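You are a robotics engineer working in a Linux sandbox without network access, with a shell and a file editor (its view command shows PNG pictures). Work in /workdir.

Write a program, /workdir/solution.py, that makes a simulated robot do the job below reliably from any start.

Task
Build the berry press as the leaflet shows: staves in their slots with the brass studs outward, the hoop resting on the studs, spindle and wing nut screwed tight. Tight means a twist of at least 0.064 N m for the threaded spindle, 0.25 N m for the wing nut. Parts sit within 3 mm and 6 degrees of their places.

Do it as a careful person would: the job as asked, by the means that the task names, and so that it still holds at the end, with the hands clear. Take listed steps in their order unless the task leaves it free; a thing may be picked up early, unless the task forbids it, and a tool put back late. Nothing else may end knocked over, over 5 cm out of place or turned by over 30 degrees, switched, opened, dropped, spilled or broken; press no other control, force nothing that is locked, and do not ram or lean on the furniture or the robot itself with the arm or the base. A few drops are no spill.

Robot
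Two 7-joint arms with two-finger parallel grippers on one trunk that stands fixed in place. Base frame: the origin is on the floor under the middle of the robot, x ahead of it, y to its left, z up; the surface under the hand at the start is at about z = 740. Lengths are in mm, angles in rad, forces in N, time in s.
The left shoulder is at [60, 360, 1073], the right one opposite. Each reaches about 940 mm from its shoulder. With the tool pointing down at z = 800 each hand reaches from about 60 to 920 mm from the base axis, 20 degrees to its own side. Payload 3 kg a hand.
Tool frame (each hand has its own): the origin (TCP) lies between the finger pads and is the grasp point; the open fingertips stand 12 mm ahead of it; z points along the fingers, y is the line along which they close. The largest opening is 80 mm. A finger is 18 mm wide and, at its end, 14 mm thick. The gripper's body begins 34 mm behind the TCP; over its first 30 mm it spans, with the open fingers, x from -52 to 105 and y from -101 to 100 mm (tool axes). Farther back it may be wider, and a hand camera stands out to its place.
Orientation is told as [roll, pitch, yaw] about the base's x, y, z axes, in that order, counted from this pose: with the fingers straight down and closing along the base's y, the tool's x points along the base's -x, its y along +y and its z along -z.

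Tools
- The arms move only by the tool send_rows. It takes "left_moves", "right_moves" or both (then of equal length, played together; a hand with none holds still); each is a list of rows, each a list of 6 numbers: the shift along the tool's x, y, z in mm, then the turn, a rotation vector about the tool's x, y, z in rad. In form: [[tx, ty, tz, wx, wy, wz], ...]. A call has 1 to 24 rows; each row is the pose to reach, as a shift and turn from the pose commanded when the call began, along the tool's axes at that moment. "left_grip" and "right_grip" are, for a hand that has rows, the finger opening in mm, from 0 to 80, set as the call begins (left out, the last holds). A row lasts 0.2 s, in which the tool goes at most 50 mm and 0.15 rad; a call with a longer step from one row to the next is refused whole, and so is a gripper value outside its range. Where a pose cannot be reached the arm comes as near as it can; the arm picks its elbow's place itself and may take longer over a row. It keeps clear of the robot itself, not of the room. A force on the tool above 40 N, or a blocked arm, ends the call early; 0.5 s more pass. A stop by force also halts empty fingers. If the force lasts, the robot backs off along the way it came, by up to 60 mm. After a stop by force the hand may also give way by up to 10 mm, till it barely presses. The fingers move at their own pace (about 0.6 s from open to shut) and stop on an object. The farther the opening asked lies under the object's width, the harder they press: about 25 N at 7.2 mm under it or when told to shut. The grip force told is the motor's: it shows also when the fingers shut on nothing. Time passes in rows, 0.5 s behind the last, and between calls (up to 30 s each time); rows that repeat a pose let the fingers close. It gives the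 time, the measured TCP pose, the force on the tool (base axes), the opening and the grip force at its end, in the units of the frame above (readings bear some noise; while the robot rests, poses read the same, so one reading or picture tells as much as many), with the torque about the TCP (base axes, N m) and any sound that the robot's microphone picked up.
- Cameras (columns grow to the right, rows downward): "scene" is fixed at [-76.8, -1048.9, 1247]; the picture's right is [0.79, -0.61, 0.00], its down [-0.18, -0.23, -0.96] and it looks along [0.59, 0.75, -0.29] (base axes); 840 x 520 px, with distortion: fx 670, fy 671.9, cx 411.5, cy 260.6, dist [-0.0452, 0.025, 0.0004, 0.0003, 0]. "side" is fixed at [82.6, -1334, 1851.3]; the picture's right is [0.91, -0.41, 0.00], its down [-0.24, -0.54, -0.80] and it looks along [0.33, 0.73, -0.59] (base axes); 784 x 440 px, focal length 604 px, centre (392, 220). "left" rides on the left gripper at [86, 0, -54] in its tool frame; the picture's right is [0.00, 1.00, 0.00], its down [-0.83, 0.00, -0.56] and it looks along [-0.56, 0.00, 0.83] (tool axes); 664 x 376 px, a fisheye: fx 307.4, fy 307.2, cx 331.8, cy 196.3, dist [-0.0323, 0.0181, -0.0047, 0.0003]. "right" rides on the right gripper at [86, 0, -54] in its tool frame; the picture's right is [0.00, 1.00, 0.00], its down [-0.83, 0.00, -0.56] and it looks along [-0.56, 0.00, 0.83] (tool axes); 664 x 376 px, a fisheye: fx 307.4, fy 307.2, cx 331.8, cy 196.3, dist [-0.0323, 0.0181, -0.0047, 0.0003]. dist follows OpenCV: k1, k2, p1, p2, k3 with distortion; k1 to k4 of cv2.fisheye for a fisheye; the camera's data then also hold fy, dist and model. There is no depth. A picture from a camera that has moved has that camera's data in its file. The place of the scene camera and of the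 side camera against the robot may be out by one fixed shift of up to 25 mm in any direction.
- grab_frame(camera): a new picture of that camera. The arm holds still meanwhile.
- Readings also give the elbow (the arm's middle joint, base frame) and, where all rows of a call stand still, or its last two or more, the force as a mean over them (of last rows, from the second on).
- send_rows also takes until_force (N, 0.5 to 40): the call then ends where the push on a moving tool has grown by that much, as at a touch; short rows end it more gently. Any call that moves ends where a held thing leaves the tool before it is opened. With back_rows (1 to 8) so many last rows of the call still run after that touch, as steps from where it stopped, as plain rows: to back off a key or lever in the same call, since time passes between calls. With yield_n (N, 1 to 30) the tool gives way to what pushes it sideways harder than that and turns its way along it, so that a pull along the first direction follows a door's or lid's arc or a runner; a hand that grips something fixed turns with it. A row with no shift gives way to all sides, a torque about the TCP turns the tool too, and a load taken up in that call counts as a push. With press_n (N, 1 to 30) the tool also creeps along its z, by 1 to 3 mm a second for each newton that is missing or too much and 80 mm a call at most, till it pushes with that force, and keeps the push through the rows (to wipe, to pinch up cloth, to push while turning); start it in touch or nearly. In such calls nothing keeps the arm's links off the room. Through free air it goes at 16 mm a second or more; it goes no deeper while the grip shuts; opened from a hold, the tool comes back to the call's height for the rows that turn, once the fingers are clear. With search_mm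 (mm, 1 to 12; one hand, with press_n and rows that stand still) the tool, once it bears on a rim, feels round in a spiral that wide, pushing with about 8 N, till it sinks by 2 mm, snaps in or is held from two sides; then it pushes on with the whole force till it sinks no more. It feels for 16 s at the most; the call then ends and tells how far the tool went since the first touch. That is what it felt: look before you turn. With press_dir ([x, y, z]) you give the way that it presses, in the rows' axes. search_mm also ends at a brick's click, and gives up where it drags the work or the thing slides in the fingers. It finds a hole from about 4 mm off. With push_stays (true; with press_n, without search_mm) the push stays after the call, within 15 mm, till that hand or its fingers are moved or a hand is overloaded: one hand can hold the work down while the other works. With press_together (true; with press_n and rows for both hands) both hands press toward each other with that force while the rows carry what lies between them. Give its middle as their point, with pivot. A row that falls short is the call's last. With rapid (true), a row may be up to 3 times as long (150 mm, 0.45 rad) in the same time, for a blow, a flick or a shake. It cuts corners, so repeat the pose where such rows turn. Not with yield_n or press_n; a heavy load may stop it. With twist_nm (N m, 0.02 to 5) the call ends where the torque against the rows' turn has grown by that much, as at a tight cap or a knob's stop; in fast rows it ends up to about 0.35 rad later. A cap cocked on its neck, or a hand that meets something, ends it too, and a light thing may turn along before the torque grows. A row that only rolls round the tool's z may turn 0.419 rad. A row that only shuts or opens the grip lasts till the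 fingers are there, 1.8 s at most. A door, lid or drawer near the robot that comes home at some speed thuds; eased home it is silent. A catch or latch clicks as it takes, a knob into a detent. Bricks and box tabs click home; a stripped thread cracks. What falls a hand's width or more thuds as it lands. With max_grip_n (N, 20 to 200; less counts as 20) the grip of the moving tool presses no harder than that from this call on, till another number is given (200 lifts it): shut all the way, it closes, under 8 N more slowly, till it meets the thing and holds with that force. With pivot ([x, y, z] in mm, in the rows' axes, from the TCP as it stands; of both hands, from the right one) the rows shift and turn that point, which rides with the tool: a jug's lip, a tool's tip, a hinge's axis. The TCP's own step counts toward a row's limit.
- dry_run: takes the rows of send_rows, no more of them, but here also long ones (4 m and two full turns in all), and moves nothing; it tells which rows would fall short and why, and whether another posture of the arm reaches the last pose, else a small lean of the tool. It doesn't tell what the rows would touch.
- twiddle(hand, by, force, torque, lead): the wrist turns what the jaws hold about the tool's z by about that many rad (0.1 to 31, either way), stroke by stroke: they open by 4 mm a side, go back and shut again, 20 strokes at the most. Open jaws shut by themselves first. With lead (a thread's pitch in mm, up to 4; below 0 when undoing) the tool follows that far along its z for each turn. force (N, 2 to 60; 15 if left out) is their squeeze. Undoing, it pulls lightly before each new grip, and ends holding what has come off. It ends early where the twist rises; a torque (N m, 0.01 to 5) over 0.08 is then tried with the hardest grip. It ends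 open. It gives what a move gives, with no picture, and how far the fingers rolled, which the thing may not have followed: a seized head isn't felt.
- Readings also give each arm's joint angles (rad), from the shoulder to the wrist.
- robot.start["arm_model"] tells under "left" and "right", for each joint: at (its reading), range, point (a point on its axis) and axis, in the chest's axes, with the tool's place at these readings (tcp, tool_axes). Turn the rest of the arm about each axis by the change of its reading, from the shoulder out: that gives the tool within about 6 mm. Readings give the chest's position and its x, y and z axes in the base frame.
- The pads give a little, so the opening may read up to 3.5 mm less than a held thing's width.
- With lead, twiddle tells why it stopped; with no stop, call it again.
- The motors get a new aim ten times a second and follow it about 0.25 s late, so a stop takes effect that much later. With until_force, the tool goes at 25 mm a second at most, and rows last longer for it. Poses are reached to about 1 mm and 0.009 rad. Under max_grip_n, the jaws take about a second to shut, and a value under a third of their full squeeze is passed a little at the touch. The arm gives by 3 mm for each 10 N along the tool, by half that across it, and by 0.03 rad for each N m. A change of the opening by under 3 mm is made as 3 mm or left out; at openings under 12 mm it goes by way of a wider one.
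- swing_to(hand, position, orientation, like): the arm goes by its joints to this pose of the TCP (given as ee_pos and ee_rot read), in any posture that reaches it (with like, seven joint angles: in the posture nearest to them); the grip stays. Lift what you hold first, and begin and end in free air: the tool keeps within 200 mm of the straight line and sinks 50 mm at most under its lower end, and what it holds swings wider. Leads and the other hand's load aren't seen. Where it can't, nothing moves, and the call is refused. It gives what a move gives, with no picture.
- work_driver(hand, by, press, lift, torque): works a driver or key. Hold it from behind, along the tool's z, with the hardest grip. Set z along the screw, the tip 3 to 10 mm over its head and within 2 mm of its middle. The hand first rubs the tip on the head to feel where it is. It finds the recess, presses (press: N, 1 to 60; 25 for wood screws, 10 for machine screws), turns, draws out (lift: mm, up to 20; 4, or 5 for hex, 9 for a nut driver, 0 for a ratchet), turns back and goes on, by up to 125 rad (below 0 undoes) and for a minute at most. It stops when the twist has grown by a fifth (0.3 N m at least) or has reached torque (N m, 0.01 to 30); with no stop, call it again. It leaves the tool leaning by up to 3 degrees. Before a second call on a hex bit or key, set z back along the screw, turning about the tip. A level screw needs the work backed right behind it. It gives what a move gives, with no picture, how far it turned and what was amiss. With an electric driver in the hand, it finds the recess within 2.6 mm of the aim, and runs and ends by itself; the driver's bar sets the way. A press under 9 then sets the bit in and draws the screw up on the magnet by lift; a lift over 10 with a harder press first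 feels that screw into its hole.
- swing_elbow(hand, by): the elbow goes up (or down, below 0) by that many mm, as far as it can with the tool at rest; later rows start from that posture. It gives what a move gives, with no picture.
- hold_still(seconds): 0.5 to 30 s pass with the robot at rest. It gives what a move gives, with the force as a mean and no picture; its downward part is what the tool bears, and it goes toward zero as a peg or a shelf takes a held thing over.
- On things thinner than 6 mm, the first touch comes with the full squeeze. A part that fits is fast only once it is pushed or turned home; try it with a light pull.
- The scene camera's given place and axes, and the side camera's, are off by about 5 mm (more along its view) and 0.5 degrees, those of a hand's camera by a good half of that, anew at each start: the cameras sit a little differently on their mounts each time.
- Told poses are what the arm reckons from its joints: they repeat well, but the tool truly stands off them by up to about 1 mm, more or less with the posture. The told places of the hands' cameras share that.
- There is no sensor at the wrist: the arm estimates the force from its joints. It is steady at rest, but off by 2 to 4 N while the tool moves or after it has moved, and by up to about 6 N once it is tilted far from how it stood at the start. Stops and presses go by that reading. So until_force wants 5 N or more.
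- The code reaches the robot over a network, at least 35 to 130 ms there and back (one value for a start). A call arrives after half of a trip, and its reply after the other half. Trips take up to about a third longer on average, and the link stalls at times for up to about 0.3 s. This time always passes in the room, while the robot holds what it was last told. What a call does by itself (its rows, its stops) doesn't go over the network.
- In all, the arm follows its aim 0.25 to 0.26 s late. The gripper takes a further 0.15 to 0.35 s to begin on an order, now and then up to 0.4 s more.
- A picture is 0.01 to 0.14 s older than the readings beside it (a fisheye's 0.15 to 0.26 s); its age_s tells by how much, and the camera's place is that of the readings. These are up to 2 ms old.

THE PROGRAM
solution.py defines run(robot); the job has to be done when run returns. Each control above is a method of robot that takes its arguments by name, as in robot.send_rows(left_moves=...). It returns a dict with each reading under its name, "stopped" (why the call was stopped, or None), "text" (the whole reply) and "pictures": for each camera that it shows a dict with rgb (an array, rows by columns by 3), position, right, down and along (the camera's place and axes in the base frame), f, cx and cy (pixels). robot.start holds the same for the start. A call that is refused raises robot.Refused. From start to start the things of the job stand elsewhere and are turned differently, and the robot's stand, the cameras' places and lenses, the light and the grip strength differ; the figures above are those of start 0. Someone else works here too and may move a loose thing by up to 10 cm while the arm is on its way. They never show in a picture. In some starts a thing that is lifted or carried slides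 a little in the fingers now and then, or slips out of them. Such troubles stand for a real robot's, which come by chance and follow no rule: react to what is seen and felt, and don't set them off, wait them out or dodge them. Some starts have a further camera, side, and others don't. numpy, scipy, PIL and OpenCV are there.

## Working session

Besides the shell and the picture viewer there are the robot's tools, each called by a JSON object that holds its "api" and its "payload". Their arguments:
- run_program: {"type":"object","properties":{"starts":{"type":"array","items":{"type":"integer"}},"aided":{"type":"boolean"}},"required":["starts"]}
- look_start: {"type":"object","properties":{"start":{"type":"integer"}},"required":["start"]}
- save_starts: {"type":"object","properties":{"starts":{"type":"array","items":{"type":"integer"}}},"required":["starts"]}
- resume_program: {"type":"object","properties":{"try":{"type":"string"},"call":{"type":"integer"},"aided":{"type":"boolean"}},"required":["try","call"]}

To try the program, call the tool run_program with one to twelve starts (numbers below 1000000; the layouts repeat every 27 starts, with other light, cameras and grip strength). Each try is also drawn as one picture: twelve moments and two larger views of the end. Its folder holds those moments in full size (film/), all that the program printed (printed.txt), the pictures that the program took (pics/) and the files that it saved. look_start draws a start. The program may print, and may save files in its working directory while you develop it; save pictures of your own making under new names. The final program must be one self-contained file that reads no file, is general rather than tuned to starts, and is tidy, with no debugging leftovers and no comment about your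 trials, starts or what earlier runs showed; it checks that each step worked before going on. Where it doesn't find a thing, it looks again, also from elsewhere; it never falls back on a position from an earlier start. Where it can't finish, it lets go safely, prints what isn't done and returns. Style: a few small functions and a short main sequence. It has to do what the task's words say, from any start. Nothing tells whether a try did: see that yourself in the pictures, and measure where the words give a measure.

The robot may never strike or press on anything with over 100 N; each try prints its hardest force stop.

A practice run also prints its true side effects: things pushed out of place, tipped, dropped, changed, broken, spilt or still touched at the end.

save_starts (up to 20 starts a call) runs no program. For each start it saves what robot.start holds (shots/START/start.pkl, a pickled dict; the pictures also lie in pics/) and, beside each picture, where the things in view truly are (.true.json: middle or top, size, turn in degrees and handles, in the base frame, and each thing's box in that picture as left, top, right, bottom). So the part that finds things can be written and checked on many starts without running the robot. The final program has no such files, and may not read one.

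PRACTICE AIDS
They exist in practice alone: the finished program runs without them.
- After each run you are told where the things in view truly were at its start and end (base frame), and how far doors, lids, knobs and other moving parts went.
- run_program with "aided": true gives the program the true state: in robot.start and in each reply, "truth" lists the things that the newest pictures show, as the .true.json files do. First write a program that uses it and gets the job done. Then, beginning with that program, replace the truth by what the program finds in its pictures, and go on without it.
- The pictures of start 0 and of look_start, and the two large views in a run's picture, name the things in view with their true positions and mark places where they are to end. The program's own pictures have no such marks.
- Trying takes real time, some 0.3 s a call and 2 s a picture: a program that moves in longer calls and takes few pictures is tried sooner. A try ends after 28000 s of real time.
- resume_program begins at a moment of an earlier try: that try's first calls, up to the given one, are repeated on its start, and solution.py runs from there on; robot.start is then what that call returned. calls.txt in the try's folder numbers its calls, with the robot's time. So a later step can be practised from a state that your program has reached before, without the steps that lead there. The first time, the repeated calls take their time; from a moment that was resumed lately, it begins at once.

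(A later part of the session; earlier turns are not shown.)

```bash
cd /workdir && cat src/g_work.py
```

```text
# ---------------------------------------------------------------- taking and fitting

Seat = collections.namedtuple("Seat", "place entry")
SINK = 4


def take(scene, things, goals):
    """Grips one of the things in a way that suits one of the goals. Gives the plan, or None if no grip suits."""
    for _ in range(8):
        plan = best_plan(scene, things, goals)
        if plan is None:
            return None
        _, hand, thing, grip, _ = plan
        opening, expected = grip.width + PLAY, thing.place @ grip.tool
        scene.go(hand, expected @ HOVER, grip=opening)
        view = hand.look()
        if not scene.follow(view, thing):
            thing.misses.append(expected)
            scene.find_again(thing, thing.place)
            continue
        if grip.cost < MAKESHIFT:
            thing.place = way_round([view], thing.kind, Sighting(0, 0, thing.place)).place
        tool = thing.place @ grip.tool
        if differ(expected, tool, 10, 0.25) or hand.strain(tool) + grasping(scene, hand, thing, grip) == np.inf:
            continue
        tool = shift(z=max(0, 1 - floor_gap(scene, tool, opening))) @ tool
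        hand.move(tool @ shift(z=-25)) or hand.move(tool, pace=4, until_force=10)
        if not differ(hand.tool, tool, 3, 0.05):
            x, _, z, _, pitch, _ = as_row(inv(hand.tool) @ thing.place @ grip.tool)
            hand.set_fingers(0)
            if hand.holds(grip.width):
                hand.load = Load(thing, pose((x, 0, z), (0, pitch, 0)) @ inv(grip.tool), grip.width, thing.place)
                return plan
            hand.set_fingers(opening)
        thing.misses.append(tool)
        hand.move(tool @ HOVER)
    return None


def check_hold(scene, hand):
    """Sees how the load sits between the fingers now: as before, slid down a little, or shifted and tipped."""
    view, (thing, hold, _, _) = hand.look().behind(scene.besides(hand.load.thing)), hand.load
    shape, place, axes = thing.kind.shape, view.tool @ hold, view.tool @ turn(x=PI / 2)
    if thing.kind is not SPRING and len(view.visible(shape, inv(view.camera) @ place)) >= 12:
        tries = [view.settle(shape, [place], 0, (0.4, 0.7, 0.3, 0.005, 0.005, 0.01), axes),
                 view.settle(shape, [shift(z=-z) @ place for z in range(2, 16)], 0, (0.5, 1, 0.3, 0.005, 0.005, 0.015), axes),
                 view.settle(shape, [view.tool @ turn(y=angle) @ hold for angle in np.arange(-0.6, 0.61, 0.03)], 12,
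                             (2, 2, 0.3, 0.005, 0.005, 0.05), axes)]
        place = tries[np.argmax([seen.agreement - doubt for seen, doubt in zip(tries, (0, 0.06, 0.14))])].place
    if thing.kind is SPINDLE and not view.at(view.field, place[:3, 3]):  # with its end out of the picture, no slide can be told
        place = place @ shift(z=(inv(place) @ view.tool - inv(hold))[2, 3])
    thing.place, hand.load = place, hand.load._replace(hold=inv(view.tool) @ place)
    return view


def release(hand):
    """Opens the fingers. Tells whether the load was still between them."""
    (thing, hold, width, _), hand.load = hand.load, None
    held, thing.place = hand.holds(width), hand.tool @ hold
    hand.set_fingers(width + PLAY)
    return held


def recover(scene, thing, origin):
    """Seeks a thing that has slipped out: under where it was last held, and where it came from."""
    below = scene.flat(thing.kind, thing.place)
    scene.find_again(thing, *([below, origin] if norm((below - origin)[:2, 3]) > 50 else [origin]))
    scene.check_near(origin)


def set_down(scene, hand, place):
    """Puts the load gently at a free place."""
    thing, _, width, origin = hand.load
    tool_at = lambda height: shift(z=height) @ place @ inv(hand.load.hold)
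    scene.go(hand, tool_at(40))
    if hand.holds(width):
        check_hold(scene, hand)
        hand.move(tool_at(40))
        hand.move(tool_at(12), until_force=8) or hand.move(tool_at(-1), pace=2, until_force=6)
    held = release(hand)
    hand.move(hand.aim @ HOVER)
    if not held:
        recover(scene, thing, origin)


def put_aside(scene, hand):
    """Gets rid of a load that was not fitted: back where it came from, but a stave onto a free spot."""
    thing, hold, width, origin = hand.load
    stands = itertools.chain.from_iterable(free_stands(scene, thing, STILL) if thing.kind is STAVE else ())
    easy = lambda tool: hand.strain(tool) < 3 and crowding(scene, hand, tool, width + PLAY, thing) < 1
    set_down(scene, hand, next((stand for stand in stands if easy(stand @ inv(hold))), origin))


def shove(scene, thing):
    """Draws a thing that no grip can take to where one can, with the shut fingertips pressed on it. Tells whether there was a way."""
    for way, (hand, tool) in itertools.product(slides(scene, thing), touches(scene, thing)):
        if all(hand.strain(at) + crowding(scene, hand, at, 0, thing) < np.inf for at in hand.path(tool, pose(way) @ tool, 20)):
            scene.go(hand, shift(z=40) @ tool, grip=0)
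            hand.move(shift(z=-6) @ tool, pace=4, until_force=6)
            hand.move(pose(way) @ hand.aim, pace=6, press_n=7, press_dir=(-hand.aim[2, :3]).tolist())
            hand.move(shift(z=50) @ hand.aim)
            hand.aim = hand.tool
            scene.find_again(thing, pose(way) @ thing.place, thing.place)
            return True
    return False


def fetch(scene, things, goals):
    """Takes one of the things for one of the goals, first any that is in the press. If no grip serves both, it is moved elsewhere first."""
    looked_again = False
    for _ in range(9):
        choice = [thing for thing in known(things) if scene.in_press(thing.kind, thing.place)] or known(things)
        if plan := take(scene, choice, goals):
            return plan
        choice = sorted(known(choice), key=lambda thing: abs(thing.place[2, 2]))
        if any(plan := take(scene, [thing], stopovers(scene, thing, goals)) for thing in choice):
            set_down(scene, plan.hand, plan.goal)
        elif not (looked_again and any(shove(scene, thing) for thing in known(choice))):
            for thing in known(choice):
                scene.find_again(thing, thing.place)
            scene.find(things)
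            looked_again = True
    raise Stuck(f"no hand can get at the {things[0].kind.name}")


def lowest(scene, hand, tool_at, height):
    """How near to its place the hand can bring its load before it would touch the press."""
    free = lambda height: room(scene, hand, tool_at(height), hand.load.width + PLAY, hand.load.thing)
    while height > 0:
        step = min(height, max(0.5, free(height) - 1.5))
        if free(height - step) < 1.5:
            break
        height -= step
    return height


def probe(hand, start, travel):
    """Feels its way down from start. Tells whether the load got in, rather than bearing on a rim."""
    hand.steer(start, hand.load.hold[:3, 3])
    top, first = hand.aim, min(travel, 18)
    hand.move(shift(z=-first) @ top, pace=2, until_force=8)
    if start[2, 3] - hand.tool[2, 3] < first - 2:
        return False
    if travel > first:
        hand.move(shift(z=-travel) @ top, until_force=8)
    return True


def lower(scene, hand, goal, seat):
    """Sets the load on its guide and takes it down as far as the hand can follow. Tells whether the hand may open."""
    thing, _, width, _ = hand.load
    twin = inv(scene.pan.place @ shift(z=seat.entry - SINK) @ seat.place) @ goal
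    tool_at = lambda height: scene.pan.place @ shift(z=height) @ seat.place @ twin @ inv(hand.load.hold)
    scene.go(hand, scene.route(hand, hand.aim, tool_at(0), hand.load)[1])
    offsets = [(0, 0), (-1, 0), (1, 0), (0, 0), (-2, 0), (2, 0), (0, -1), (0, 1), (-3, 0), (3, 0)]
    blocked = 0
    for _ in range(16):
        if not hand.holds(width):
            return True
        view = check_hold(scene, hand)
        if not offsets or blocked > 2 or scene.sees_pan(view) and not scene.follow(view, scene.pan):
            return False
        near = tool_at(seat.entry + 9)
        if differ(view.tool, near, 6, 0.08):
            above = at_height(near, max(near[2, 3], hand.aim[2, 3]))
            blocked += bool(hand.move(above, above) or hand.move(near, until_force=8))
            continue
        aside = pose(np.dot(offsets.pop(0), [unit(np.cross(near[:3, 1], [0, 0, 1])), near[:3, 1]]))
        if probe(hand, aside @ tool_at(seat.entry + 4), seat.entry + 4 - lowest(scene, hand, tool_at, seat.entry)):
            if thing.kind is not STAVE or not hand.holds(width):
                return True
            check_hold(scene, hand)
            if norm((thing.place - scene.pan.place @ seat.place)[:2, 3]) < 4.5:
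                return True
        hand.move(at_height(hand.aim, near[2, 3]))
    return False


def inspect(scene, hand, thing, seat):
    """Looks at the press from above. Tells whether the thing sits in its place, and if so notes that."""
    for yaw in (0, 0.9 if hand.wound < 0 else -0.9):
        tool = pose((scene.pan.place @ seat.place)[:3, 3]) @ turn(z=swing_and_yaw(hand.aim)[1] + yaw) @ DOWN
        tool = at_height(tool, scene.pan.place[2, 3] + 240)
        hand.move(at_height(hand.aim, max(tool[2, 3], hand.aim[2, 3])), tool)
        view = hand.look()
        scene.follow(view, scene.pan)
        targets = [scene.pan.place @ seat.place @ twist for twist in spun(48 if thing.kind is NUT else 1, span=PI)]
        seen = view.behind(scene.besides(thing)).settle(thing.kind.shape, targets, 0, (0.7, 0.7, 1.5, 0.02, 0.02, 0.04))
        seen = way_round([view], thing.kind, seen)
        target = min(targets, key=lambda place: norm(place - seen.place))
        if seen.agreement > (0.54 if thing.kind is STAVE else 0.46) and not differ(target, seen.place, 3, 0.09):
            thing.place = target
            return True
    return False


def fit_part(scene, things, seat):
    """Takes one of the things and puts it in its place in the press."""
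    for _ in range(7):
        goal = scene.pan.place @ shift(z=seat.entry - SINK) @ seat.place
        _, hand, thing, _, goal = fetch(scene, things, [goal @ twin for twin in things[0].kind.twins])
        origin = thing.place
        if not lower(scene, hand, goal, seat):
            put_aside(scene, hand)
            scene.find_pan(scene.pan.place[:3, 3])
            draw_pan_near(scene)
            continue
        held = release(hand)
        if norm((thing.place - goal)[:2, 3]) < 30 and inspect(scene, hand, thing, seat):
            scene.fitted.append(thing)
            return thing
        scene.find_again(thing, thing.place) if held else recover(scene, thing, origin)
    raise Stuck(f"the {things[0].kind.name} does not stay in its place")


def draw_pan_near(scene):
    """Slides the pan by its rim to where both hands can work on it."""
    for _ in range(3):
        goal = work_place(scene)
        if goal is None or not (plan := take(scene, [scene.pan], [goal])):
            return
        hand, hold = plan.hand, plan.hand.load.hold
        hand.move(pose((goal - scene.pan.place)[:3, 3] * (1, 1, 0)) @ hand.aim, pace=12)
        scene.note(scene.pan, hand.tool @ hold)
        hand.load = None
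        hand.set_fingers(plan.grip.width + PLAY)
        scene.find_pan(scene.pan.place[:3, 3])


# ---------------------------------------------------------------- screwing

LEAD = 1.75
SPINDLE_TWIST, NUT_TWIST = 0.1, 0.45


def straddle(scene, thing):
    """Puts open fingers round a thing that stands on its thread."""
    options = [(hand, thing.place @ grip.tool, grip) for hand in scene.hands for grip in thing.kind.grips if grip.cost == 0]
    hand, tool, grip = min(options, key=lambda option: option[0].strain(option[1]) + norm(option[0].aim - option[1]) / 100)
    scene.go(hand, tool @ shift(z=-30), grip=grip.width + PLAY)
    hand.steer(tool @ shift(z=-22), np.zeros(3))
    hand.move(hand.aim @ shift(z=22), until_force=10)
    return hand, grip


def twirl(hand, grip):
    """Screws in the round spindle. Tells whether it got tight."""
    for _ in range(4):
        stopped = hand.read(hand.robot.twiddle(hand=hand.side, by=31, force=30, lead=LEAD, torque=SPINDLE_TWIST))["stopped"]
        hand.aim = hand.tool
        if stopped:
            return "torque asked for" in stopped
    return False


def half_turns(hand, grip):
    """Screws down the wing nut by its wing tips, half a turn at a time. Tells whether it got tight."""
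    for _ in range(18):
        hand.set_fingers(0)
        if not hand.holds(grip.width):
            return False
        if stopped := hand.send(rolled(hand.aim, hand.wound + 1.4, 0.3), twist_nm=NUT_TWIST):
            return "torque" in stopped
        lower_down = hand.aim @ shift(z=LEAD / 2)
        hand.send([lower_down] * 4 + rolled(lower_down, -PI, 0.4), grip=grip.width + PLAY)
    return False


def screw(scene, thing, turning, seat):
    """Turns a thing that stands on its thread till it is tight and all the way down."""
    for _ in range(3):
        hand, grip = straddle(scene, thing)
        tight = turning(hand, grip)
        hand.set_fingers(grip.width + PLAY)
        thing.place = hand.tool @ inv(grip.tool)
        if inspect(scene, hand, thing, seat) and tight:
            return
    raise Stuck(f"the {thing.kind.name} is not screwed tight")


# ---------------------------------------------------------------- the job

TOP = 190.5


def on_spindle(height):
    return Seat(shift(z=height), TOP - height)


STEPS = [(SPINDLE, Seat(shift(z=29.3), 4.1)), (STRAINER, on_spindle(33.4)), (SPRING, on_spindle(55.4)),
         *[(STAVE, Seat(slot, 18.2)) for slot in SLOTS[::2] + SLOTS[1::2]], (HOOP, Seat(shift(z=113), 21)), (PLATE, on_spindle(111.4)),
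         (SPACER, on_spindle(141.4)), (SPACER, on_spindle(157.4)), (WASHER, on_spindle(173.4)), (NUT, on_spindle(TOP - 2.5))]


def survey(scene):
    """Finds the boards, the pan and all the parts. Gives each camera's picture of its own fingers."""
    for hand in scene.hands:
        hand.move(at_height(hand.aim, hand.home[2, 3]), hand.home, grip=80)
    pads_seen = [scene.measure_mount(hand) for hand in scene.hands]
    for hand in scene.hands:
        scene.find_bench(hand)
        hand.move(hand.home)
    scene.add(SPINDLE, scene.bench @ SOCKET)
    for place in RACK:
        scene.add(STAVE, scene.bench @ place)
    scene.find_pan(moved(scene.bench, np.array([80, 0, 0])))
    scene.find([scene.add(kind) for kind in (PLATE, STRAINER, SPACER, SPACER, WASHER, NUT, SPRING, HOOP)])
    return pads_seen


def prepare(scene):
    """Finds everything, draws the pan within reach and sets the cameras by it."""
    for hand, own_pads in zip(scene.hands, survey(scene)):
        for _ in range(3):
            draw_pan_near(scene)
            if scene.calibrate(hand, own_pads):
                break
            scene.find_pan(scene.pan.place[:3, 3])


def build(scene):
    """Fits the parts in the leaflet's order."""
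    for kind, seat in STEPS[len(scene.fitted):]:
        thing = fit_part(scene, [thing for thing in scene.things if thing.kind is kind and thing not in scene.fitted], seat)
        if kind is SPINDLE:
            screw(scene, thing, twirl, Seat(shift(z=22.5), 0))
        if kind is NUT:
            screw(scene, thing, half_turns, on_spindle(177.4))


def run(robot):
    scene = Scene(robot)
    try:
        prepare(scene)
        build(scene)
    except (Stuck, robot.Refused) as trouble:
        left = collections.Counter(kind.name for kind, _ in STEPS[len(scene.fitted):])
        print(f"Not finished: {trouble}. Still to fit:", ", ".join(f"{count} x {name}" for name, count in left.items()) or "nothing")
    for hand in scene.hands if scene.bench is not None else ():
        if hand.load:
            put_aside(scene, hand)
        scene.park(hand)
```

```bash
cd /workdir && cat src/e_scene.py
```

```text
# ---------------------------------------------------------------- where things are

LOOSE = (3, 3, 2, 0.08, 0.08, 0.1)
LEVEL = (2, 2, 0.7, 0, 0, 0.05)
LEAST = {STAVE.name: (0.28, 0.56), SPINDLE.name: (0.3, 0.48), SPRING.name: (0.33, 0.3), HOOP.name: (0.53, 0.3)}  # score, agreement
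SURVEY = (-100, -265), (70, -265), (-90, 265), (70, 265), (-130, -430), (100, -430), (-130, -60), (120, -90), (-110, 430), (100, 90)


class Stuck(Exception):
    pass


class Thing:
    """The place is None while it is not known; the misses are tool poses at which gripping it failed."""

    def __init__(self, kind, place=None):
        self.kind, self.place, self.misses = kind, place, []


def known(things):
    return [thing for thing in things if thing.place is not None]


def middle_of(kind, place):
    return moved(place, kind.shape.middle)


def wobbles(kind, place, tip=0.2):
    """A pose, and the same turned and tipped a little about the thing's middle."""
    middle = middle_of(kind, place)
    tips = [STILL] + [about(middle, (tip * np.cos(a), tip * np.sin(a), 0)) for a in around(8) if tip]
    turns = (0, -0.06, 0.06, -0.12, 0.12) if len(kind.rests) > 1 else (0,)
    return [tipped @ about(middle, (0, 0, angle)) @ place for tipped in tips for angle in turns]


def leanings(place):
    """Poses of a stave that keeps its foot where it was, but leans."""
    return [place @ pose((0, 0, 4), (x, y, 0)) for x in np.arange(-1, 1.01, 0.08) for y in (-0.45, -0.22, 0, 0.22, 0.45)]


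def merit(seen):
    return seen.score * seen.agreement


def convinces(kind, seen):
    """Thin things show only some of their edges; coils and threads show as stripes rather than as an outline."""
    return seen.agreement > 0.5 or kind is not PAN and merit(seen) > 0.19 or kind in (SPRING, SPINDLE) and seen.score > 0.36


def unrolled(kind, place):
    """A round thing that lies on its side, told with its y level."""
    if kind not in (SPRING, SPINDLE, SPACER) or abs(place[2, 2]) > 0.95:
        return place
    return place @ turn(z=np.arctan2(-place[2, 1], -place[2, 0]))


def way_round(views, kind, seen):
    """A stave's outline is much the same from either face and either end: tries which way round the pictures bear out."""
    if kind is not STAVE:
        return seen
    fits = [refine(views, kind.shape, seen.place @ twin, LOOSE) for twin in spun(2, STILL, flip(94), flip(100))]
    evidence = [(agreement - 0.35) * sum(len(view.visible(kind.shape, inv(view.camera) @ place)) for view in views) for agreement, place in fits]
    best = np.argmax([evidence[0] + 5, *evidence[1:]])
    return Sighting(seen.score, *fits[best]) if best else seen


def triangulate(views, view, kind, guess):
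    """Of the poses that look much like the guess in one picture, those that suit all pictures best."""
    middle, along = middle_of(kind, guess), guess[:3, 2 if abs(guess[2, 2]) < 0.7 else 0]
    ray = unit(middle - view.camera[:3, 3])
    across = unit(np.cross(ray, along))
    shifts = np.array(list(itertools.product(range(-99, 31, 3), range(-24, 25, 8), (-1.5, 0, 1.5)))) @ [ray, np.cross(across, ray), across]
    tilts, rolls = {STAVE.name: (8, 5), SPINDLE.name: (7, 0), SPRING.name: (0, 0)}.get(kind.name, (4, 2))
    found = []
    for tilt, twist, roll in itertools.product(range(-tilts, tilts + 1), (-1, 0, 1), range(-rolls, rolls + 1)):
        place = about(middle, 0.05 * twist * ray) @ about(middle, 0.14 * tilt * across) @ about(middle, 0.29 * roll * along) @ guess
        scores = sum(view.rate(kind.shape, place, shifts) for view in views)
        found.append((scores.max(), pose(shifts[scores.argmax()]) @ place))
    return [place for _, place in sorted(found, key=lambda pair: -pair[0])[:3]]


class Scene:
    def __init__(self, robot):
        self.hands = Hand(robot, "left"), Hand(robot, "right")
        self.bench, self.pan = None, Thing(PAN)
        self.things, self.fitted = [self.pan], []

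    def add(self, kind, place=None):
        self.things.append(Thing(kind, place))
        return self.things[-1]

    def besides(self, *left_out):
        return [(thing.kind.shape, thing.place) for thing in known(self.things) if thing not in left_out]

    def around(self, thing):
        return [(BENCH, self.bench), *self.besides(thing)]

    def in_press(self, kind, place):
        return norm(middle_of(kind, place)[:2] - self.pan.place[:2, 3]) < 95

    def floors(self, points, margin=0):
        """The height of the table or the bench under points, which are given in the bench's axes."""
        return np.max([z * (BENCH.distance(points * (1, 1, 0) + (0, 0, z - 4)) < -margin) for z in (19.3, 10)], 0)

    def grounded(self, view, kind, place):
        """Slides a guess along the line of sight till it rests on what lies under it."""
        ray = middle_of(kind, place) - view.camera[:3, 3]
        for _ in range(2):
            points = moved(inv(self.bench) @ place, kind.shape.points[::3])
            place = pose(ray * (self.floors(points, 3) - points[:, 2]).max() / min(ray[2], -1)) @ place
        return place

    def flat(self, kind, place):
        """The nearest pose in which a thing rests flat on the table or the bench."""
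        up = place[:3, :3] @ max((rest[2, :3] for rest in kind.rests), key=lambda up: up @ place[2, :3])
        axis = np.cross(up, [0, 0, 1])
        place = about(middle_of(kind, place), unit(axis) * np.arctan2(norm(axis), up[2])) @ place
        points = moved(inv(self.bench) @ place, kind.shape.points)
        return shift(z=np.percentile(self.floors(points), 70) - points[:, 2].min()) @ place

    def sunk(self, kind, place):
        return self.bench[2, 3] - moved(place, kind.shape.points)[:, 2].min()

    def likelier(self, kind, level, tipped):
        """A thing lies flat unless it clearly shows tipped."""
        return tipped if tipped.agreement > level.agreement + 0.08 and self.sunk(kind, tipped.place) < 6 else level

    def locate(self, view, kind, guess, reach):
        """Finds a loose thing near a guess in one picture."""
        flat, places = self.flat(kind, guess), wobbles(kind, guess)
        if differ(guess, flat, 20, 0.5):
            return view.settle(kind.shape, [guess], 5, LOOSE)
        level = view.settle(kind.shape, wobbles(kind, flat, 0), reach, LEVEL)
        if kind is SPRING:
            return level
        tipped = view.settle(kind.shape, [guess] + [self.grounded(view, kind, place) for place in places], reach, LOOSE)
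        return self.likelier(kind, level, tipped)

    def declutter(self, view):
        """Takes the edges of all that is known out of a picture's edginess."""
        view.behind(self.besides())
        for shape, place in [(shape, view.scan(shape, [place], reach)[0][1])
                             for (shape, place), reach in zip([(TABLE_FRONT, self.bench), *self.around(None)], [16] + [5] * 30)]:
            view.discount(shape, place)
        return view

    def search(self, view, thing):
        """Seeks a thing wherever the picture shows edges of its colour that nothing known accounts for."""
        kind = thing.kind
        view.behind([], [(OFF_TABLE, self.bench), *self.besides(thing)])
        strange = view.edginess.max(0) * (view.depth == view.field.max()) * cv2.dilate(view.likeness(kind.shape.colour), np.ones((5, 5)))
        likely = cv2.dilate(cv2.blur(strange, (25, 25)), np.ones((60, 60))) * (view.field > 0)
        spots = [self.bench @ shift(x, y, 10) for x in range(TABLE_EDGE + 10, 200, 64) for y in range(-512, 513, 64)]
        spots = [(view.at(likely, spot[:3, 3]), spot) for spot in spots if norm((spot - view.camera)[:3, 3]) < 480]
        spots = [spot for chance, spot in sorted(spots, key=lambda pair: -pair[0])[:2000 // len(kind.rests)] if chance > 0.1]
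        guesses = view.scan(kind.shape, [spot @ rest for spot in spots for rest in kind.rests], 32)[:5]
        found = [self.locate(view, kind, self.grounded(view, kind, guess), 7) for _, guess in guesses]
        return max(found, key=merit, default=Sighting(0, 0, None))

    def note(self, thing, place):
        for fitted in self.fitted if thing is self.pan else ():
            fitted.place = place @ inv(thing.place) @ fitted.place
        thing.place = unrolled(thing.kind, place)

    def follow(self, view, thing):
        """Corrects a thing's pose from a picture. Tells whether it still is about where it was."""
        kind = thing.kind
        view.behind(self.around(thing))
        if kind not in (PAN, SPINDLE, STAVE) or abs(thing.place[2, 2]) < 0.2:
            seen = self.locate(view, kind, thing.place, 12)
        elif thing.place[2, 2] > 0.998:
            seen = view.settle(kind.shape, [thing.place], 12, LEVEL)
        else:
            seen = view.settle(kind.shape, [thing.place], 5, LOOSE)
        if convinces(kind, seen):
            self.note(thing, seen.place)
        return convinces(kind, seen)

    def sees_pan(self, view):
        return len(view.behind(self.around(self.pan)).visible(PAN.shape, inv(view.camera) @ self.pan.place)) > 115

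    def route(self, hand, start, target, load):
        """Poses that lead up, across and down, over everything on the way."""
        points = np.vstack([gripper(80).points, moved(load.hold, load.thing.kind.shape.points)]) if load else gripper(80).points
        way = [start] + hand.path(start, target)
        hang = max(-(points @ row[2, :3]).min() for row in way)
        tops = [moved(place, shape.points)[:, 2].max() for shape, place in self.besides(load and load.thing)
                if min(norm((row - place)[:2, 3]) for row in way) < 190]
        height = max(tops + [self.bench[2, 3] + 90]) + 15 + hang
        return [at_height(tool, max(height, tool[2, 3])) for tool in (start, target)] + [target]

    def park(self, hand):
        if norm((hand.aim - hand.home)[:3, 3]) > 20:
            hand.move(*self.route(hand, hand.aim, hand.home, hand.load))

    def go(self, hand, target, grip=None):
        """Takes a hand to a pose, after the other one has made room. Tells why that was cut short, if it was."""
        self.park(self.hands[hand is self.hands[0]])
        if not differ(hand.aim, target, 20, 0.15):
            return hand.move(target, grip=grip)
        up, *onward = self.route(hand, hand.aim, target, hand.load)
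        return hand.move(up) or hand.move(*onward, grip=grip)

    def look_at(self, point, height=255):
        """Takes a picture of a point of the table with the hand that has it easier."""
        hand = min(self.hands, key=lambda hand: norm(point - hand.shoulder))
        way = (point - hand.shoulder)[:2]
        x, y = hand.shoulder[:2] + unit(way) * np.clip(norm(way) - 50, 400, 740)
        self.go(hand, shift(x, y, self.bench[2, 3] + height) @ turn(z=np.arctan2(way[1], way[0])) @ DOWN, grip=80)
        return hand.look()

    def nearby(self, views, thing, place):
        """Guesses for a thing that has shifted or tipped a little from a pose."""
        kind = thing.kind
        places = leanings(place) if kind is STAVE else wobbles(kind, place, 0.2 * (kind is not SPRING))
        return [place] + [guess for view in views for _, guess in view.behind(self.around(thing)).scan(kind.shape, places, 16)[:2]]

    def fallen(self, views, thing, place):
        """Guesses for a thing that has fallen over near a pose, maybe onto something."""
        kind, (x, y, _) = thing.kind, middle_of(thing.kind, place)
        spots = [shift(x + dx, y + dy, self.bench[2, 3] + 22) for dx in (-60, 0, 60) for dy in (-60, 0, 60)]
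        found = [(*view.behind([]).scan(kind.shape, [spot @ rest for rest in kind.rests], 30)[0], view) for view in views for spot in spots]
        views = [view.behind(self.around(thing)) for view in views]
        return [place for _, guess, view in sorted(found, key=lambda entry: -entry[0])[:6] for place in triangulate(views, view, kind, guess)]

    def pin_down(self, views, kind, guess):
        """Fits a guess to several pictures."""
        def fitted(start, spread):
            agreement, place = refine(views, kind.shape, start, spread)
            return Sighting(np.mean([view.rate(kind.shape, place, np.zeros((1, 3))) for view in views]), agreement, place)

        seen = fitted(guess, LEVEL if kind is SPRING else (4, 4, 4, 0.1, 0.1, 0.1))
        flat = self.flat(kind, seen.place)
        return seen if differ(seen.place, flat, 20, 0.5) else self.likelier(kind, fitted(flat, LEVEL), seen)

    def confirm(self, thing, place):
        """Looks at a place from three sides. Tells whether the thing is there or near by, and if so notes its pose."""
        kind, middle, thing.place = thing.kind, middle_of(thing.kind, place), None
        height = np.clip(2 * (middle[2] - self.bench[2, 3]) + 100, 215, 300)
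        views = [self.declutter(self.look_at(middle + (0, side, 0), height)) for side in (0, 70, -70)]
        (score, agreement), best = LEAST.get(kind.name, (0.42, 0.48)), 0
        for guessing in self.nearby, self.fallen:
            seen = way_round(views, kind, max((self.pin_down(views, kind, guess) for guess in guessing(views, thing, place)), key=merit))
            if seen.score > score and seen.agreement > agreement and merit(seen) > best and self.sunk(kind, seen.place) < 10:
                best = merit(seen)
                self.note(thing, seen.place)
            if best > 0.3:
                break
        return best > 0

    def find(self, things):
        """Looks at one part of the table after another till all the things are found."""
        doubts = []
        for x, y in SURVEY:
            missing = [thing for thing in things if thing.place is None]
            view = missing and self.declutter(self.look_at(moved(self.bench, np.array([x, y, 0]))))
            for thing in missing:
                score, agreement, place = self.search(view, thing)
                if score > 0.52 and agreement > 0.53 and thing.kind not in (STAVE, SPINDLE):
                    self.note(thing, place)
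                elif score > 0.33 and agreement > 0.35 and all(other is not thing or differ(place, doubt, 30, PI) for other, doubt in doubts):
                    doubts.append((thing, place))
                    self.confirm(thing, place)
        for thing in things:
            if thing.place is None:
                raise Stuck(f"the {thing.kind.name} is nowhere to be seen")

    def find_again(self, thing, *places):
        """For a thing that does not show where it should: tries the likely places. Failing that, it has no place for now."""
        if thing is self.pan:
            return self.find_pan(thing.place[:3, 3])
        any(self.confirm(thing, place) for place in places)

    def check_near(self, place):
        """Sees whether the loose things round a place have been knocked."""
        near = [thing for thing in known(self.things[1:]) if thing not in self.fitted and norm((thing.place - place)[:2, 3]) < 115]
        view = near and self.look_at(place[:3, 3])
        for thing in near:
            before = thing.place
            if not self.follow(view, thing) and not self.confirm(thing, before):
                thing.place = before

    def measure_mount(self, hand):
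        """Finds how a camera sits on its hand from where it sees the finger pads."""
        view = hand.look()
        shape = pads(hand.opening)
        guess = view.scan(shape, [view.tool @ shift(z=z) for z in range(-16, 17)], 16, axes=view.tool)[0][1]
        agreement, place = refine([view], shape, guess, (3, 3, 3, 0.005, 0.005, 0.005), view.camera)
        if agreement < 0.6:
            raise Stuck(f"the {hand.side} camera does not show the fingers")
        hand.mount = inv(place) @ view.camera
        view.camera = view.tool @ hand.mount
        return view

    def find_bench(self, hand):
        """Finds the two boards, and measures their colour as this hand's camera shows it."""
        for x, y in ((600, 280), (660, 150), (600, 400)):
            hand.move(at_height(hand.home, hand.aim[2, 3]), pose(hand.shoulder * (1, 0, 1) + (x, hand.sign * (360 - y), -50)) @ DOWN)
            view = hand.look().behind([])
            guesses = [shift(x, y, 740) @ turn(z=angle) for x in (680, 780) for y in range(-200, 201, 100)
                       for angle in np.arange(-0.15, 0.16, 0.03)]
            guess = view.scan(BENCH, guesses, 50)[0][1]
            agreement, place = refine([view], BENCH, guess, (5, 5, 3, 0, 0, 0.03), windows=(8, 5, 3, 2, 1.5))
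            if agreement > 0.5:
                self.bench = place
                shades = view.at(view.light, moved(place, BENCH.core))[view.at(view.depth, moved(place, BENCH.core)) > 1000]
                hand.tint = np.median(shades / shades[:, 1:2], 0)
                return
        raise Stuck("the boards are nowhere to be seen")

    def find_pan(self, point):
        """Finds the pan: first its middle, then its slots, then which way the spout points."""
        spout = SPOUT.at[:3, 3] + np.outer(range(6, 26), SPOUT.at[:3, 2])
        for offset in ((-60, 0, 0), (-60, 90, 0), (-60, -90, 0), (-170, 0, 0)):
            view = self.look_at(point + offset)
            if self.fitted and self.follow(view, self.pan):
                return
            guesses = [self.bench @ shift(x, y) for x in range(-170, 200, 60) for y in range(-180, 181, 60)]
            middle = view.behind(self.besides(self.pan, *self.fitted)).scan(PAN.shape, guesses, 30)[0][1]
            score, _, place = view.settle(PAN.shape, [middle @ twist for twist in spun(12, span=PI / 5)], 4, LEVEL)
            grey = lambda place: view.at(view.likeness(GREY), moved(place, spout)).mean()
            unturned = lambda place: place[:3, 0] @ self.pan.place[:3, 0] if self.fitted else 0
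            place = max((place @ twist for twist in spun(10)),
                        key=lambda place: grey(place) - max(grey(place @ shift(y=side)) for side in (14, -14)) + unturned(place))
            contents = [(thing.kind.shape, place @ inv(self.pan.place) @ thing.place) for thing in self.fitted]
            agreement, place = refine([view.behind(self.besides(self.pan, *self.fitted) + contents)], PAN.shape, place, LEVEL)
            if agreement > 0.6 and score > (0.3 if self.fitted else 0.5):
                return self.note(self.pan, place)
        raise Stuck("the pan is nowhere to be seen")

    def calibrate(self, hand, own_pads):
        """Sets a camera's mount exactly: seen from three sides, the pan has to come out in one place."""
        views = []
        for yaw in (0.3, -0.9, -2.1):
            self.go(hand, pose(self.pan.place[:3, 3] + (0, 0, 190)) @ turn(z=hand.sign * yaw) @ shift(-45) @ DOWN, grip=80)
            views.append(hand.look())
            if not self.follow(views[-1], self.pan):
                return False
        camera = lambda x: inv(hand.mount @ pose(x[:3], x[3:6]))
        pan = lambda x: self.pan.place @ pose(x[6:9], x[9:])
        x, _ = fit([(own_pads, pads(80), camera)] + [(view, PAN.shape, lambda x, view=view: camera(x) @ inv(view.tool) @ pan(x)) for view in views],
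                   (2, 2, 2, 0.005, 0.005, 0.005, 2, 2, 2, 0, 0, 0.02))
        hand.mount, self.pan.place = inv(camera(x)), pan(x)
        return True
```

```bash
cd /workdir && cat src/a_geometry.py src/d_hand.py
```

```text
"""Builds the berry press. Lengths are in mm, angles in rad; a pose is a 4 x 4 matrix."""
import collections
import functools
import itertools

import cv2
import numpy as np
from numpy.linalg import inv, norm
from scipy.spatial.transform import Rotation

PI = np.pi
AFAR = np.array([0, 1000, 0])
STILL = np.eye(4)
DOWN = np.diag([-1.0, 1, -1, 1])


# ---------------------------------------------------------------- poses and solids

def pose(position=(0, 0, 0), turn=(0, 0, 0)):
    matrix = np.eye(4)
    matrix[:3, :3] = cv2.Rodrigues(np.array(turn, float))[0]
    matrix[:3, 3] = position
    return matrix


def shift(x=0, y=0, z=0):
    return pose((x, y, z))


def turn(x=0, y=0, z=0):
    return pose(turn=(x, y, z))


def about(point, rotation):
    return pose(point, rotation) @ pose(-point)


def moved(frame, points):
    return points @ frame[:3, :3].T + frame[:3, 3]


def unit(vector):
    return vector / (norm(vector) + 1e-9)


def as_row(step):
    return np.r_[step[:3, 3], Rotation.from_matrix(step[:3, :3]).as_rotvec()]


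def differ(first, second, distance, angle):
    step = as_row(inv(first) @ second)
    return norm(step[:3]) > distance or norm(step[3:]) > angle


def wrapped(angle):
    return (angle + PI) % (2 * PI) - PI


def around(count):
    return np.arange(count) * 2 * PI / count


def line(start, end, step):
    """Edge elements along a line; each is a point and a second one just beside it."""
    start, span = np.array(start, float), np.subtract(end, start)
    count = max(1, int(norm(span) / step))
    shares = (np.arange(count)[:, None] + [1, 1.01]) / (count + 1)
    return start + shares[..., None] * span


def circle(radius, z, step):
    angles = around(max(12, int(2 * PI * radius / step)))[:, None] + [0, 0.01]
    return np.stack([radius * np.cos(angles), radius * np.sin(angles), np.full_like(angles, z)], -1)


def rectangle(left, right, half, z, step):
    return chain([(left, -half, z), (right, -half, z), (right, half, z), (left, half, z), (left, -half, z)], step)


def chain(corners, step):
    return np.vstack([line(a, b, step) for a, b in zip(corners, corners[1:])])


class Box:
    def __init__(self, *spans, at=STILL):
        self.spans, self.at, self.back = np.sort(np.array(spans, float)), at, inv(at)
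        self.points = self.edges(AFAR, 5)[:, 0]

    def own_axes(self, points):
        return points

    def distance(self, points):
        """Signed distance of points from the surface."""
        local = self.own_axes(moved(self.back, points))
        beyond = np.maximum(self.spans[:, 0] - local, local - self.spans[:, 1])
        return norm(np.maximum(beyond, 0), axis=-1) + np.minimum(beyond.max(-1), 0)

    def crossing(self, start, rays, spans):
        near, far = np.sort([(bound - start) / (rays + 1e-9) for bound in spans.T], 0)
        return near.max(-1), far.min(-1)

    def entry(self, eye, rays):
        """How far from the eye each ray gets in under the surface; infinite where it passes by."""
        near, far = self.crossing(moved(self.back, eye), rays @ self.at[:3, :3], self.spans + (0.25, -0.25))
        return np.where((near < far) & (near > 0), near, np.inf)

    def edges(self, eye, step):
        pairs = itertools.combinations(itertools.product(*self.spans), 2)
        return moved(self.at, np.vstack([line(a, b, step) for a, b in pairs if np.not_equal(a, b).sum() == 1]))


class Tube(Box):
    """Given by its span of radii and its span of heights; a rod's radii start below zero."""

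    def own_axes(self, points):
        return np.stack([np.hypot(points[..., 0], points[..., 1]), points[..., 2]], -1)

    def crossing(self, start, rays, spans):
        near, far = super().crossing(start[2:], rays[..., 2:], spans[1:])
        pace = norm(rays[..., :2], axis=-1) + 1e-9
        nearest = -rays[..., :2] @ start[:2] / pace
        hole, wall = [np.sqrt(np.maximum(max(r, 0) ** 2 - start[:2] @ start[:2] + nearest ** 2, 0)) for r in spans[0]]
        near = np.maximum(near, (nearest - wall) / pace)
        return np.where(abs(near * pace - nearest) < hole, (nearest + hole) / pace, near), np.minimum(far, (nearest + wall) / pace)

    def edges(self, eye, step):
        radii, heights = self.spans
        x, y, _ = moved(self.back, eye)
        grazing = np.arccos(min(1, radii[1] / np.hypot(x, y)))
        side = line((radii[1], 0, heights[0]), (radii[1], 0, heights[1]), max(step, np.ptp(heights) / 20))
        sides = [moved(turn(z=np.arctan2(y, x) + angle), side) for angle in (grazing, -grazing)]
        return moved(self.at, np.vstack([circle(r, z, step) for r in radii if r > 0 for z in heights] + sides))


class Shape:
    """A thing made of solids. Blunt solids show no edges, marks are further edges, texture serves the rough search only."""

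    def __init__(self, *sharp, blunt=(), marks=(), texture=(), step=3, colour=None):
        self.sharp, self.solids, self.marks, self.texture = sharp, [*sharp, *blunt], list(marks), list(texture)
        self.step, self.colour = step, colour
        self.points = np.vstack([solid.points for solid in self.solids] or [mark[:, 0] for mark in marks])
        self.middle = (self.points.min(0) + self.points.max(0)) / 2

    def core(self):
        """Some points well inside the thing."""
        points = np.random.default_rng(0).uniform(self.points.min(0), self.points.max(0), (9000, 3))
        return points[self.distance(points) < -1][:50]

    def distance(self, points):
        return np.min([solid.distance(points) for solid in self.solids], 0)

    def outline(self, eye, rough=False):
        """The edge elements that the thing itself does not hide from the eye."""
        edges = np.vstack([solid.edges(eye, self.step) for solid in self.sharp] + self.marks + self.texture * rough)
        edges = edges[::len(edges) // 200 + 1] if rough else edges
        ranges = norm(edges[:, 0] - eye, axis=1)
        rays = (edges[:, 0] - eye) / ranges[:, None]
        return edges[np.min([solid.entry(eye, rays) for solid in self.solids] + [ranges], 0) >= ranges]


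def gap(shape, place, obstacles):
    """The least distance between a shape and any of the (shape, pose) pairs."""
    return min([min(other.distance(moved(inv(at) @ place, shape.points)).min(),
                    shape.distance(moved(inv(place) @ at, other.points)).min()) for other, at in obstacles] + [100])


# ---------------------------------------------------------------- the hands

Load = collections.namedtuple("Load", "thing hold width origin")
Posture = collections.namedtuple("Posture", "wrist bend wound housing")


def swing_and_yaw(tool):
    """Splits an orientation into its lean from straight down and its turn about the vertical."""
    axis = np.cross([0, 0, -1], tool[:3, 2])
    swing = unit(axis) * np.arctan2(norm(axis), -tool[2, 2])
    upright = inv(pose(turn=swing)) @ tool @ DOWN
    return swing, np.arctan2(upright[1, 0], upright[0, 0])


def at_height(tool, z):
    return shift(z=z - tool[2, 3]) @ tool


def rolled(tool, angle, step):
    """Poses that only roll the tool round its z, and then come to rest."""
    count = int(abs(angle) / step) + 1
    return [tool @ turn(z=angle * min(row / count, 1)) for row in range(1, count + 2)]


class Hand:
    REACH, FLANGE, OFFSET, BULGE, LIMB, SKEW = 715, 207, 88, 80, 385, 0.93

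    def __init__(self, robot, side):
        self.robot, self.side, self.sign = robot, side, 1 if side == "left" else -1
        self.read(robot.start)
        self.aim, self.tint, self.load = self.tool, np.ones(3), None
        self.shoulder = np.add(robot.start["chest position"], robot.start["arm_model"][side]["point"][0])
        self.home = pose(self.shoulder + (340, 190 * self.sign, 0)) @ DOWN
        picture = robot.start["pictures"][side]
        axes = Rotation.from_matrix(np.transpose([picture[axis] for axis in ("right", "down", "along")]))
        self.mount = inv(self.tool) @ pose(picture["position"], axes.as_rotvec())

    def read(self, reply):
        axes = Rotation.from_euler("xyz", reply[self.side + "_ee_rot"])
        self.tool = pose(reply[self.side + "_ee_pos"], axes.as_rotvec()) @ DOWN
        self.opening = reply[self.side + "_width"]
        self.wound = self.sign * (reply[self.side + "_joint angles"][6] + PI / 4)
        return reply

    def posture(self, tool):
        """For a pose of the tool: the wrist's place, how well it is bent, the last joint's turn from mid range, and where the forearm bulges."""
        flange = tool[:3, 3] - self.FLANGE * tool[:3, 2]
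        half = (self.shoulder - flange) / 2
        elbow = half + (0, 0, np.sqrt(max(0, self.LIMB ** 2 - half @ half)))
        inward, forearm = unit(half @ tool[:3, :2]), unit(elbow) @ tool[:3, :2]
        wound = 0.96 * wrapped(np.arctan2(forearm[1], forearm[0]) + self.sign * self.SKEW)
        housing = flange + tool[:3, :2] @ (self.OFFSET * unit(forearm) + self.BULGE * unit(forearm[::-1] * (-1, 1)))
        return Posture(flange + self.OFFSET * tool[:3, :2] @ inward, forearm @ inward, wound, housing)

    def strain(self, tool):
        """What a pose of the tool costs the arm: near zero if easy, infinite if out of reach."""
        wrist, bend, wound, _ = self.posture(tool)
        stretch = norm(wrist - self.shoulder)
        if stretch > self.REACH or bend < 0.05 or abs(wound) > 2.7 or tool[2, 2] > -0.3:
            return np.inf
        return (max(0, stretch - 670) / 22) ** 2 + (max(0, 0.5 - bend) / 0.25) ** 2 + 0.1 * wound ** 2 + (wound / 2.4) ** 6

    def path(self, start, target, pace=45):
        """Poses along the straight line, one for each row, turning the way that the wrist allows."""
        (swing, yaw), (end_swing, end_yaw) = swing_and_yaw(start), swing_and_yaw(target)
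        way, spin = target[:3, 3] - start[:3, 3], wrapped(end_yaw - yaw)
        if abs(spin) > 0.3 or norm(way[:2]) > 80:
            spin += 2 * PI * np.round((self.posture(target).wound - self.wound - spin) / (2 * PI))
        count = int(max(norm(way) / pace, (abs(spin) + norm(end_swing - swing)) / 0.145)) + 1
        return [pose(start[:3, 3] + way * share, swing + (end_swing - swing) * share) @ turn(z=yaw + spin * share) @ DOWN
                for share in np.arange(1, count + 1) / count]

    def send(self, poses, grip=None, **options):
        """Runs through the poses, one row each. Tells why that was cut short, if it was."""
        if grip is not None:
            options[self.side + "_grip"] = float(np.clip(grip, 0, 80))
        for first in range(0, len(poses), 24):
            rows = poses[first:first + 24]
            options[self.side + "_moves"] = [as_row(inv(self.aim) @ row).tolist() for row in rows]
            stopped = self.read(self.robot.send_rows(**options))["stopped"]
            lag = as_row(inv(rows[-1]) @ self.tool)
            self.aim = self.tool if stopped or norm(lag[:3]) > 2.5 or norm(lag[3:]) > 0.025 else rows[-1]
            if stopped or norm(lag[:3]) > 12:
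                return stopped or "out of reach"

    def move(self, *targets, pace=45, **options):
        """Goes to the poses along straight lines, coming to rest at each corner."""
        rows = []
        for start, target in zip((self.aim, *targets), targets):
            rows += rows[-1:] + self.path(start, target, pace)
        return self.send(rows, **options)

    def steer(self, target, point):
        """Goes to a pose so exactly that a point given in the tool's axes is off by a few tenths at most."""
        self.move(target, target, pace=10)
        for gain in (1, 0.8, 0.7, 0.7, 0.7):
            miss = moved(target, point) - moved(self.tool, point)
            if norm(miss[:2]) < 0.3:
                break
            aim = pose(gain * np.clip(miss, -2, 2)) @ self.aim
            self.send([shift(z=6) @ aim, aim, aim, aim])

    def set_fingers(self, opening):
        self.send([self.aim], grip=opening)

    def holds(self, width):
        return max(width - 4.5, 0.6) < self.opening < width + 3

    def look(self):
        self.read(self.robot.hold_still(seconds=0.5))
        picture = self.robot.grab_frame(camera=self.side)["pictures"][self.side]
        return View(picture, self.tool, self.opening, self.mount, self.tint)
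```

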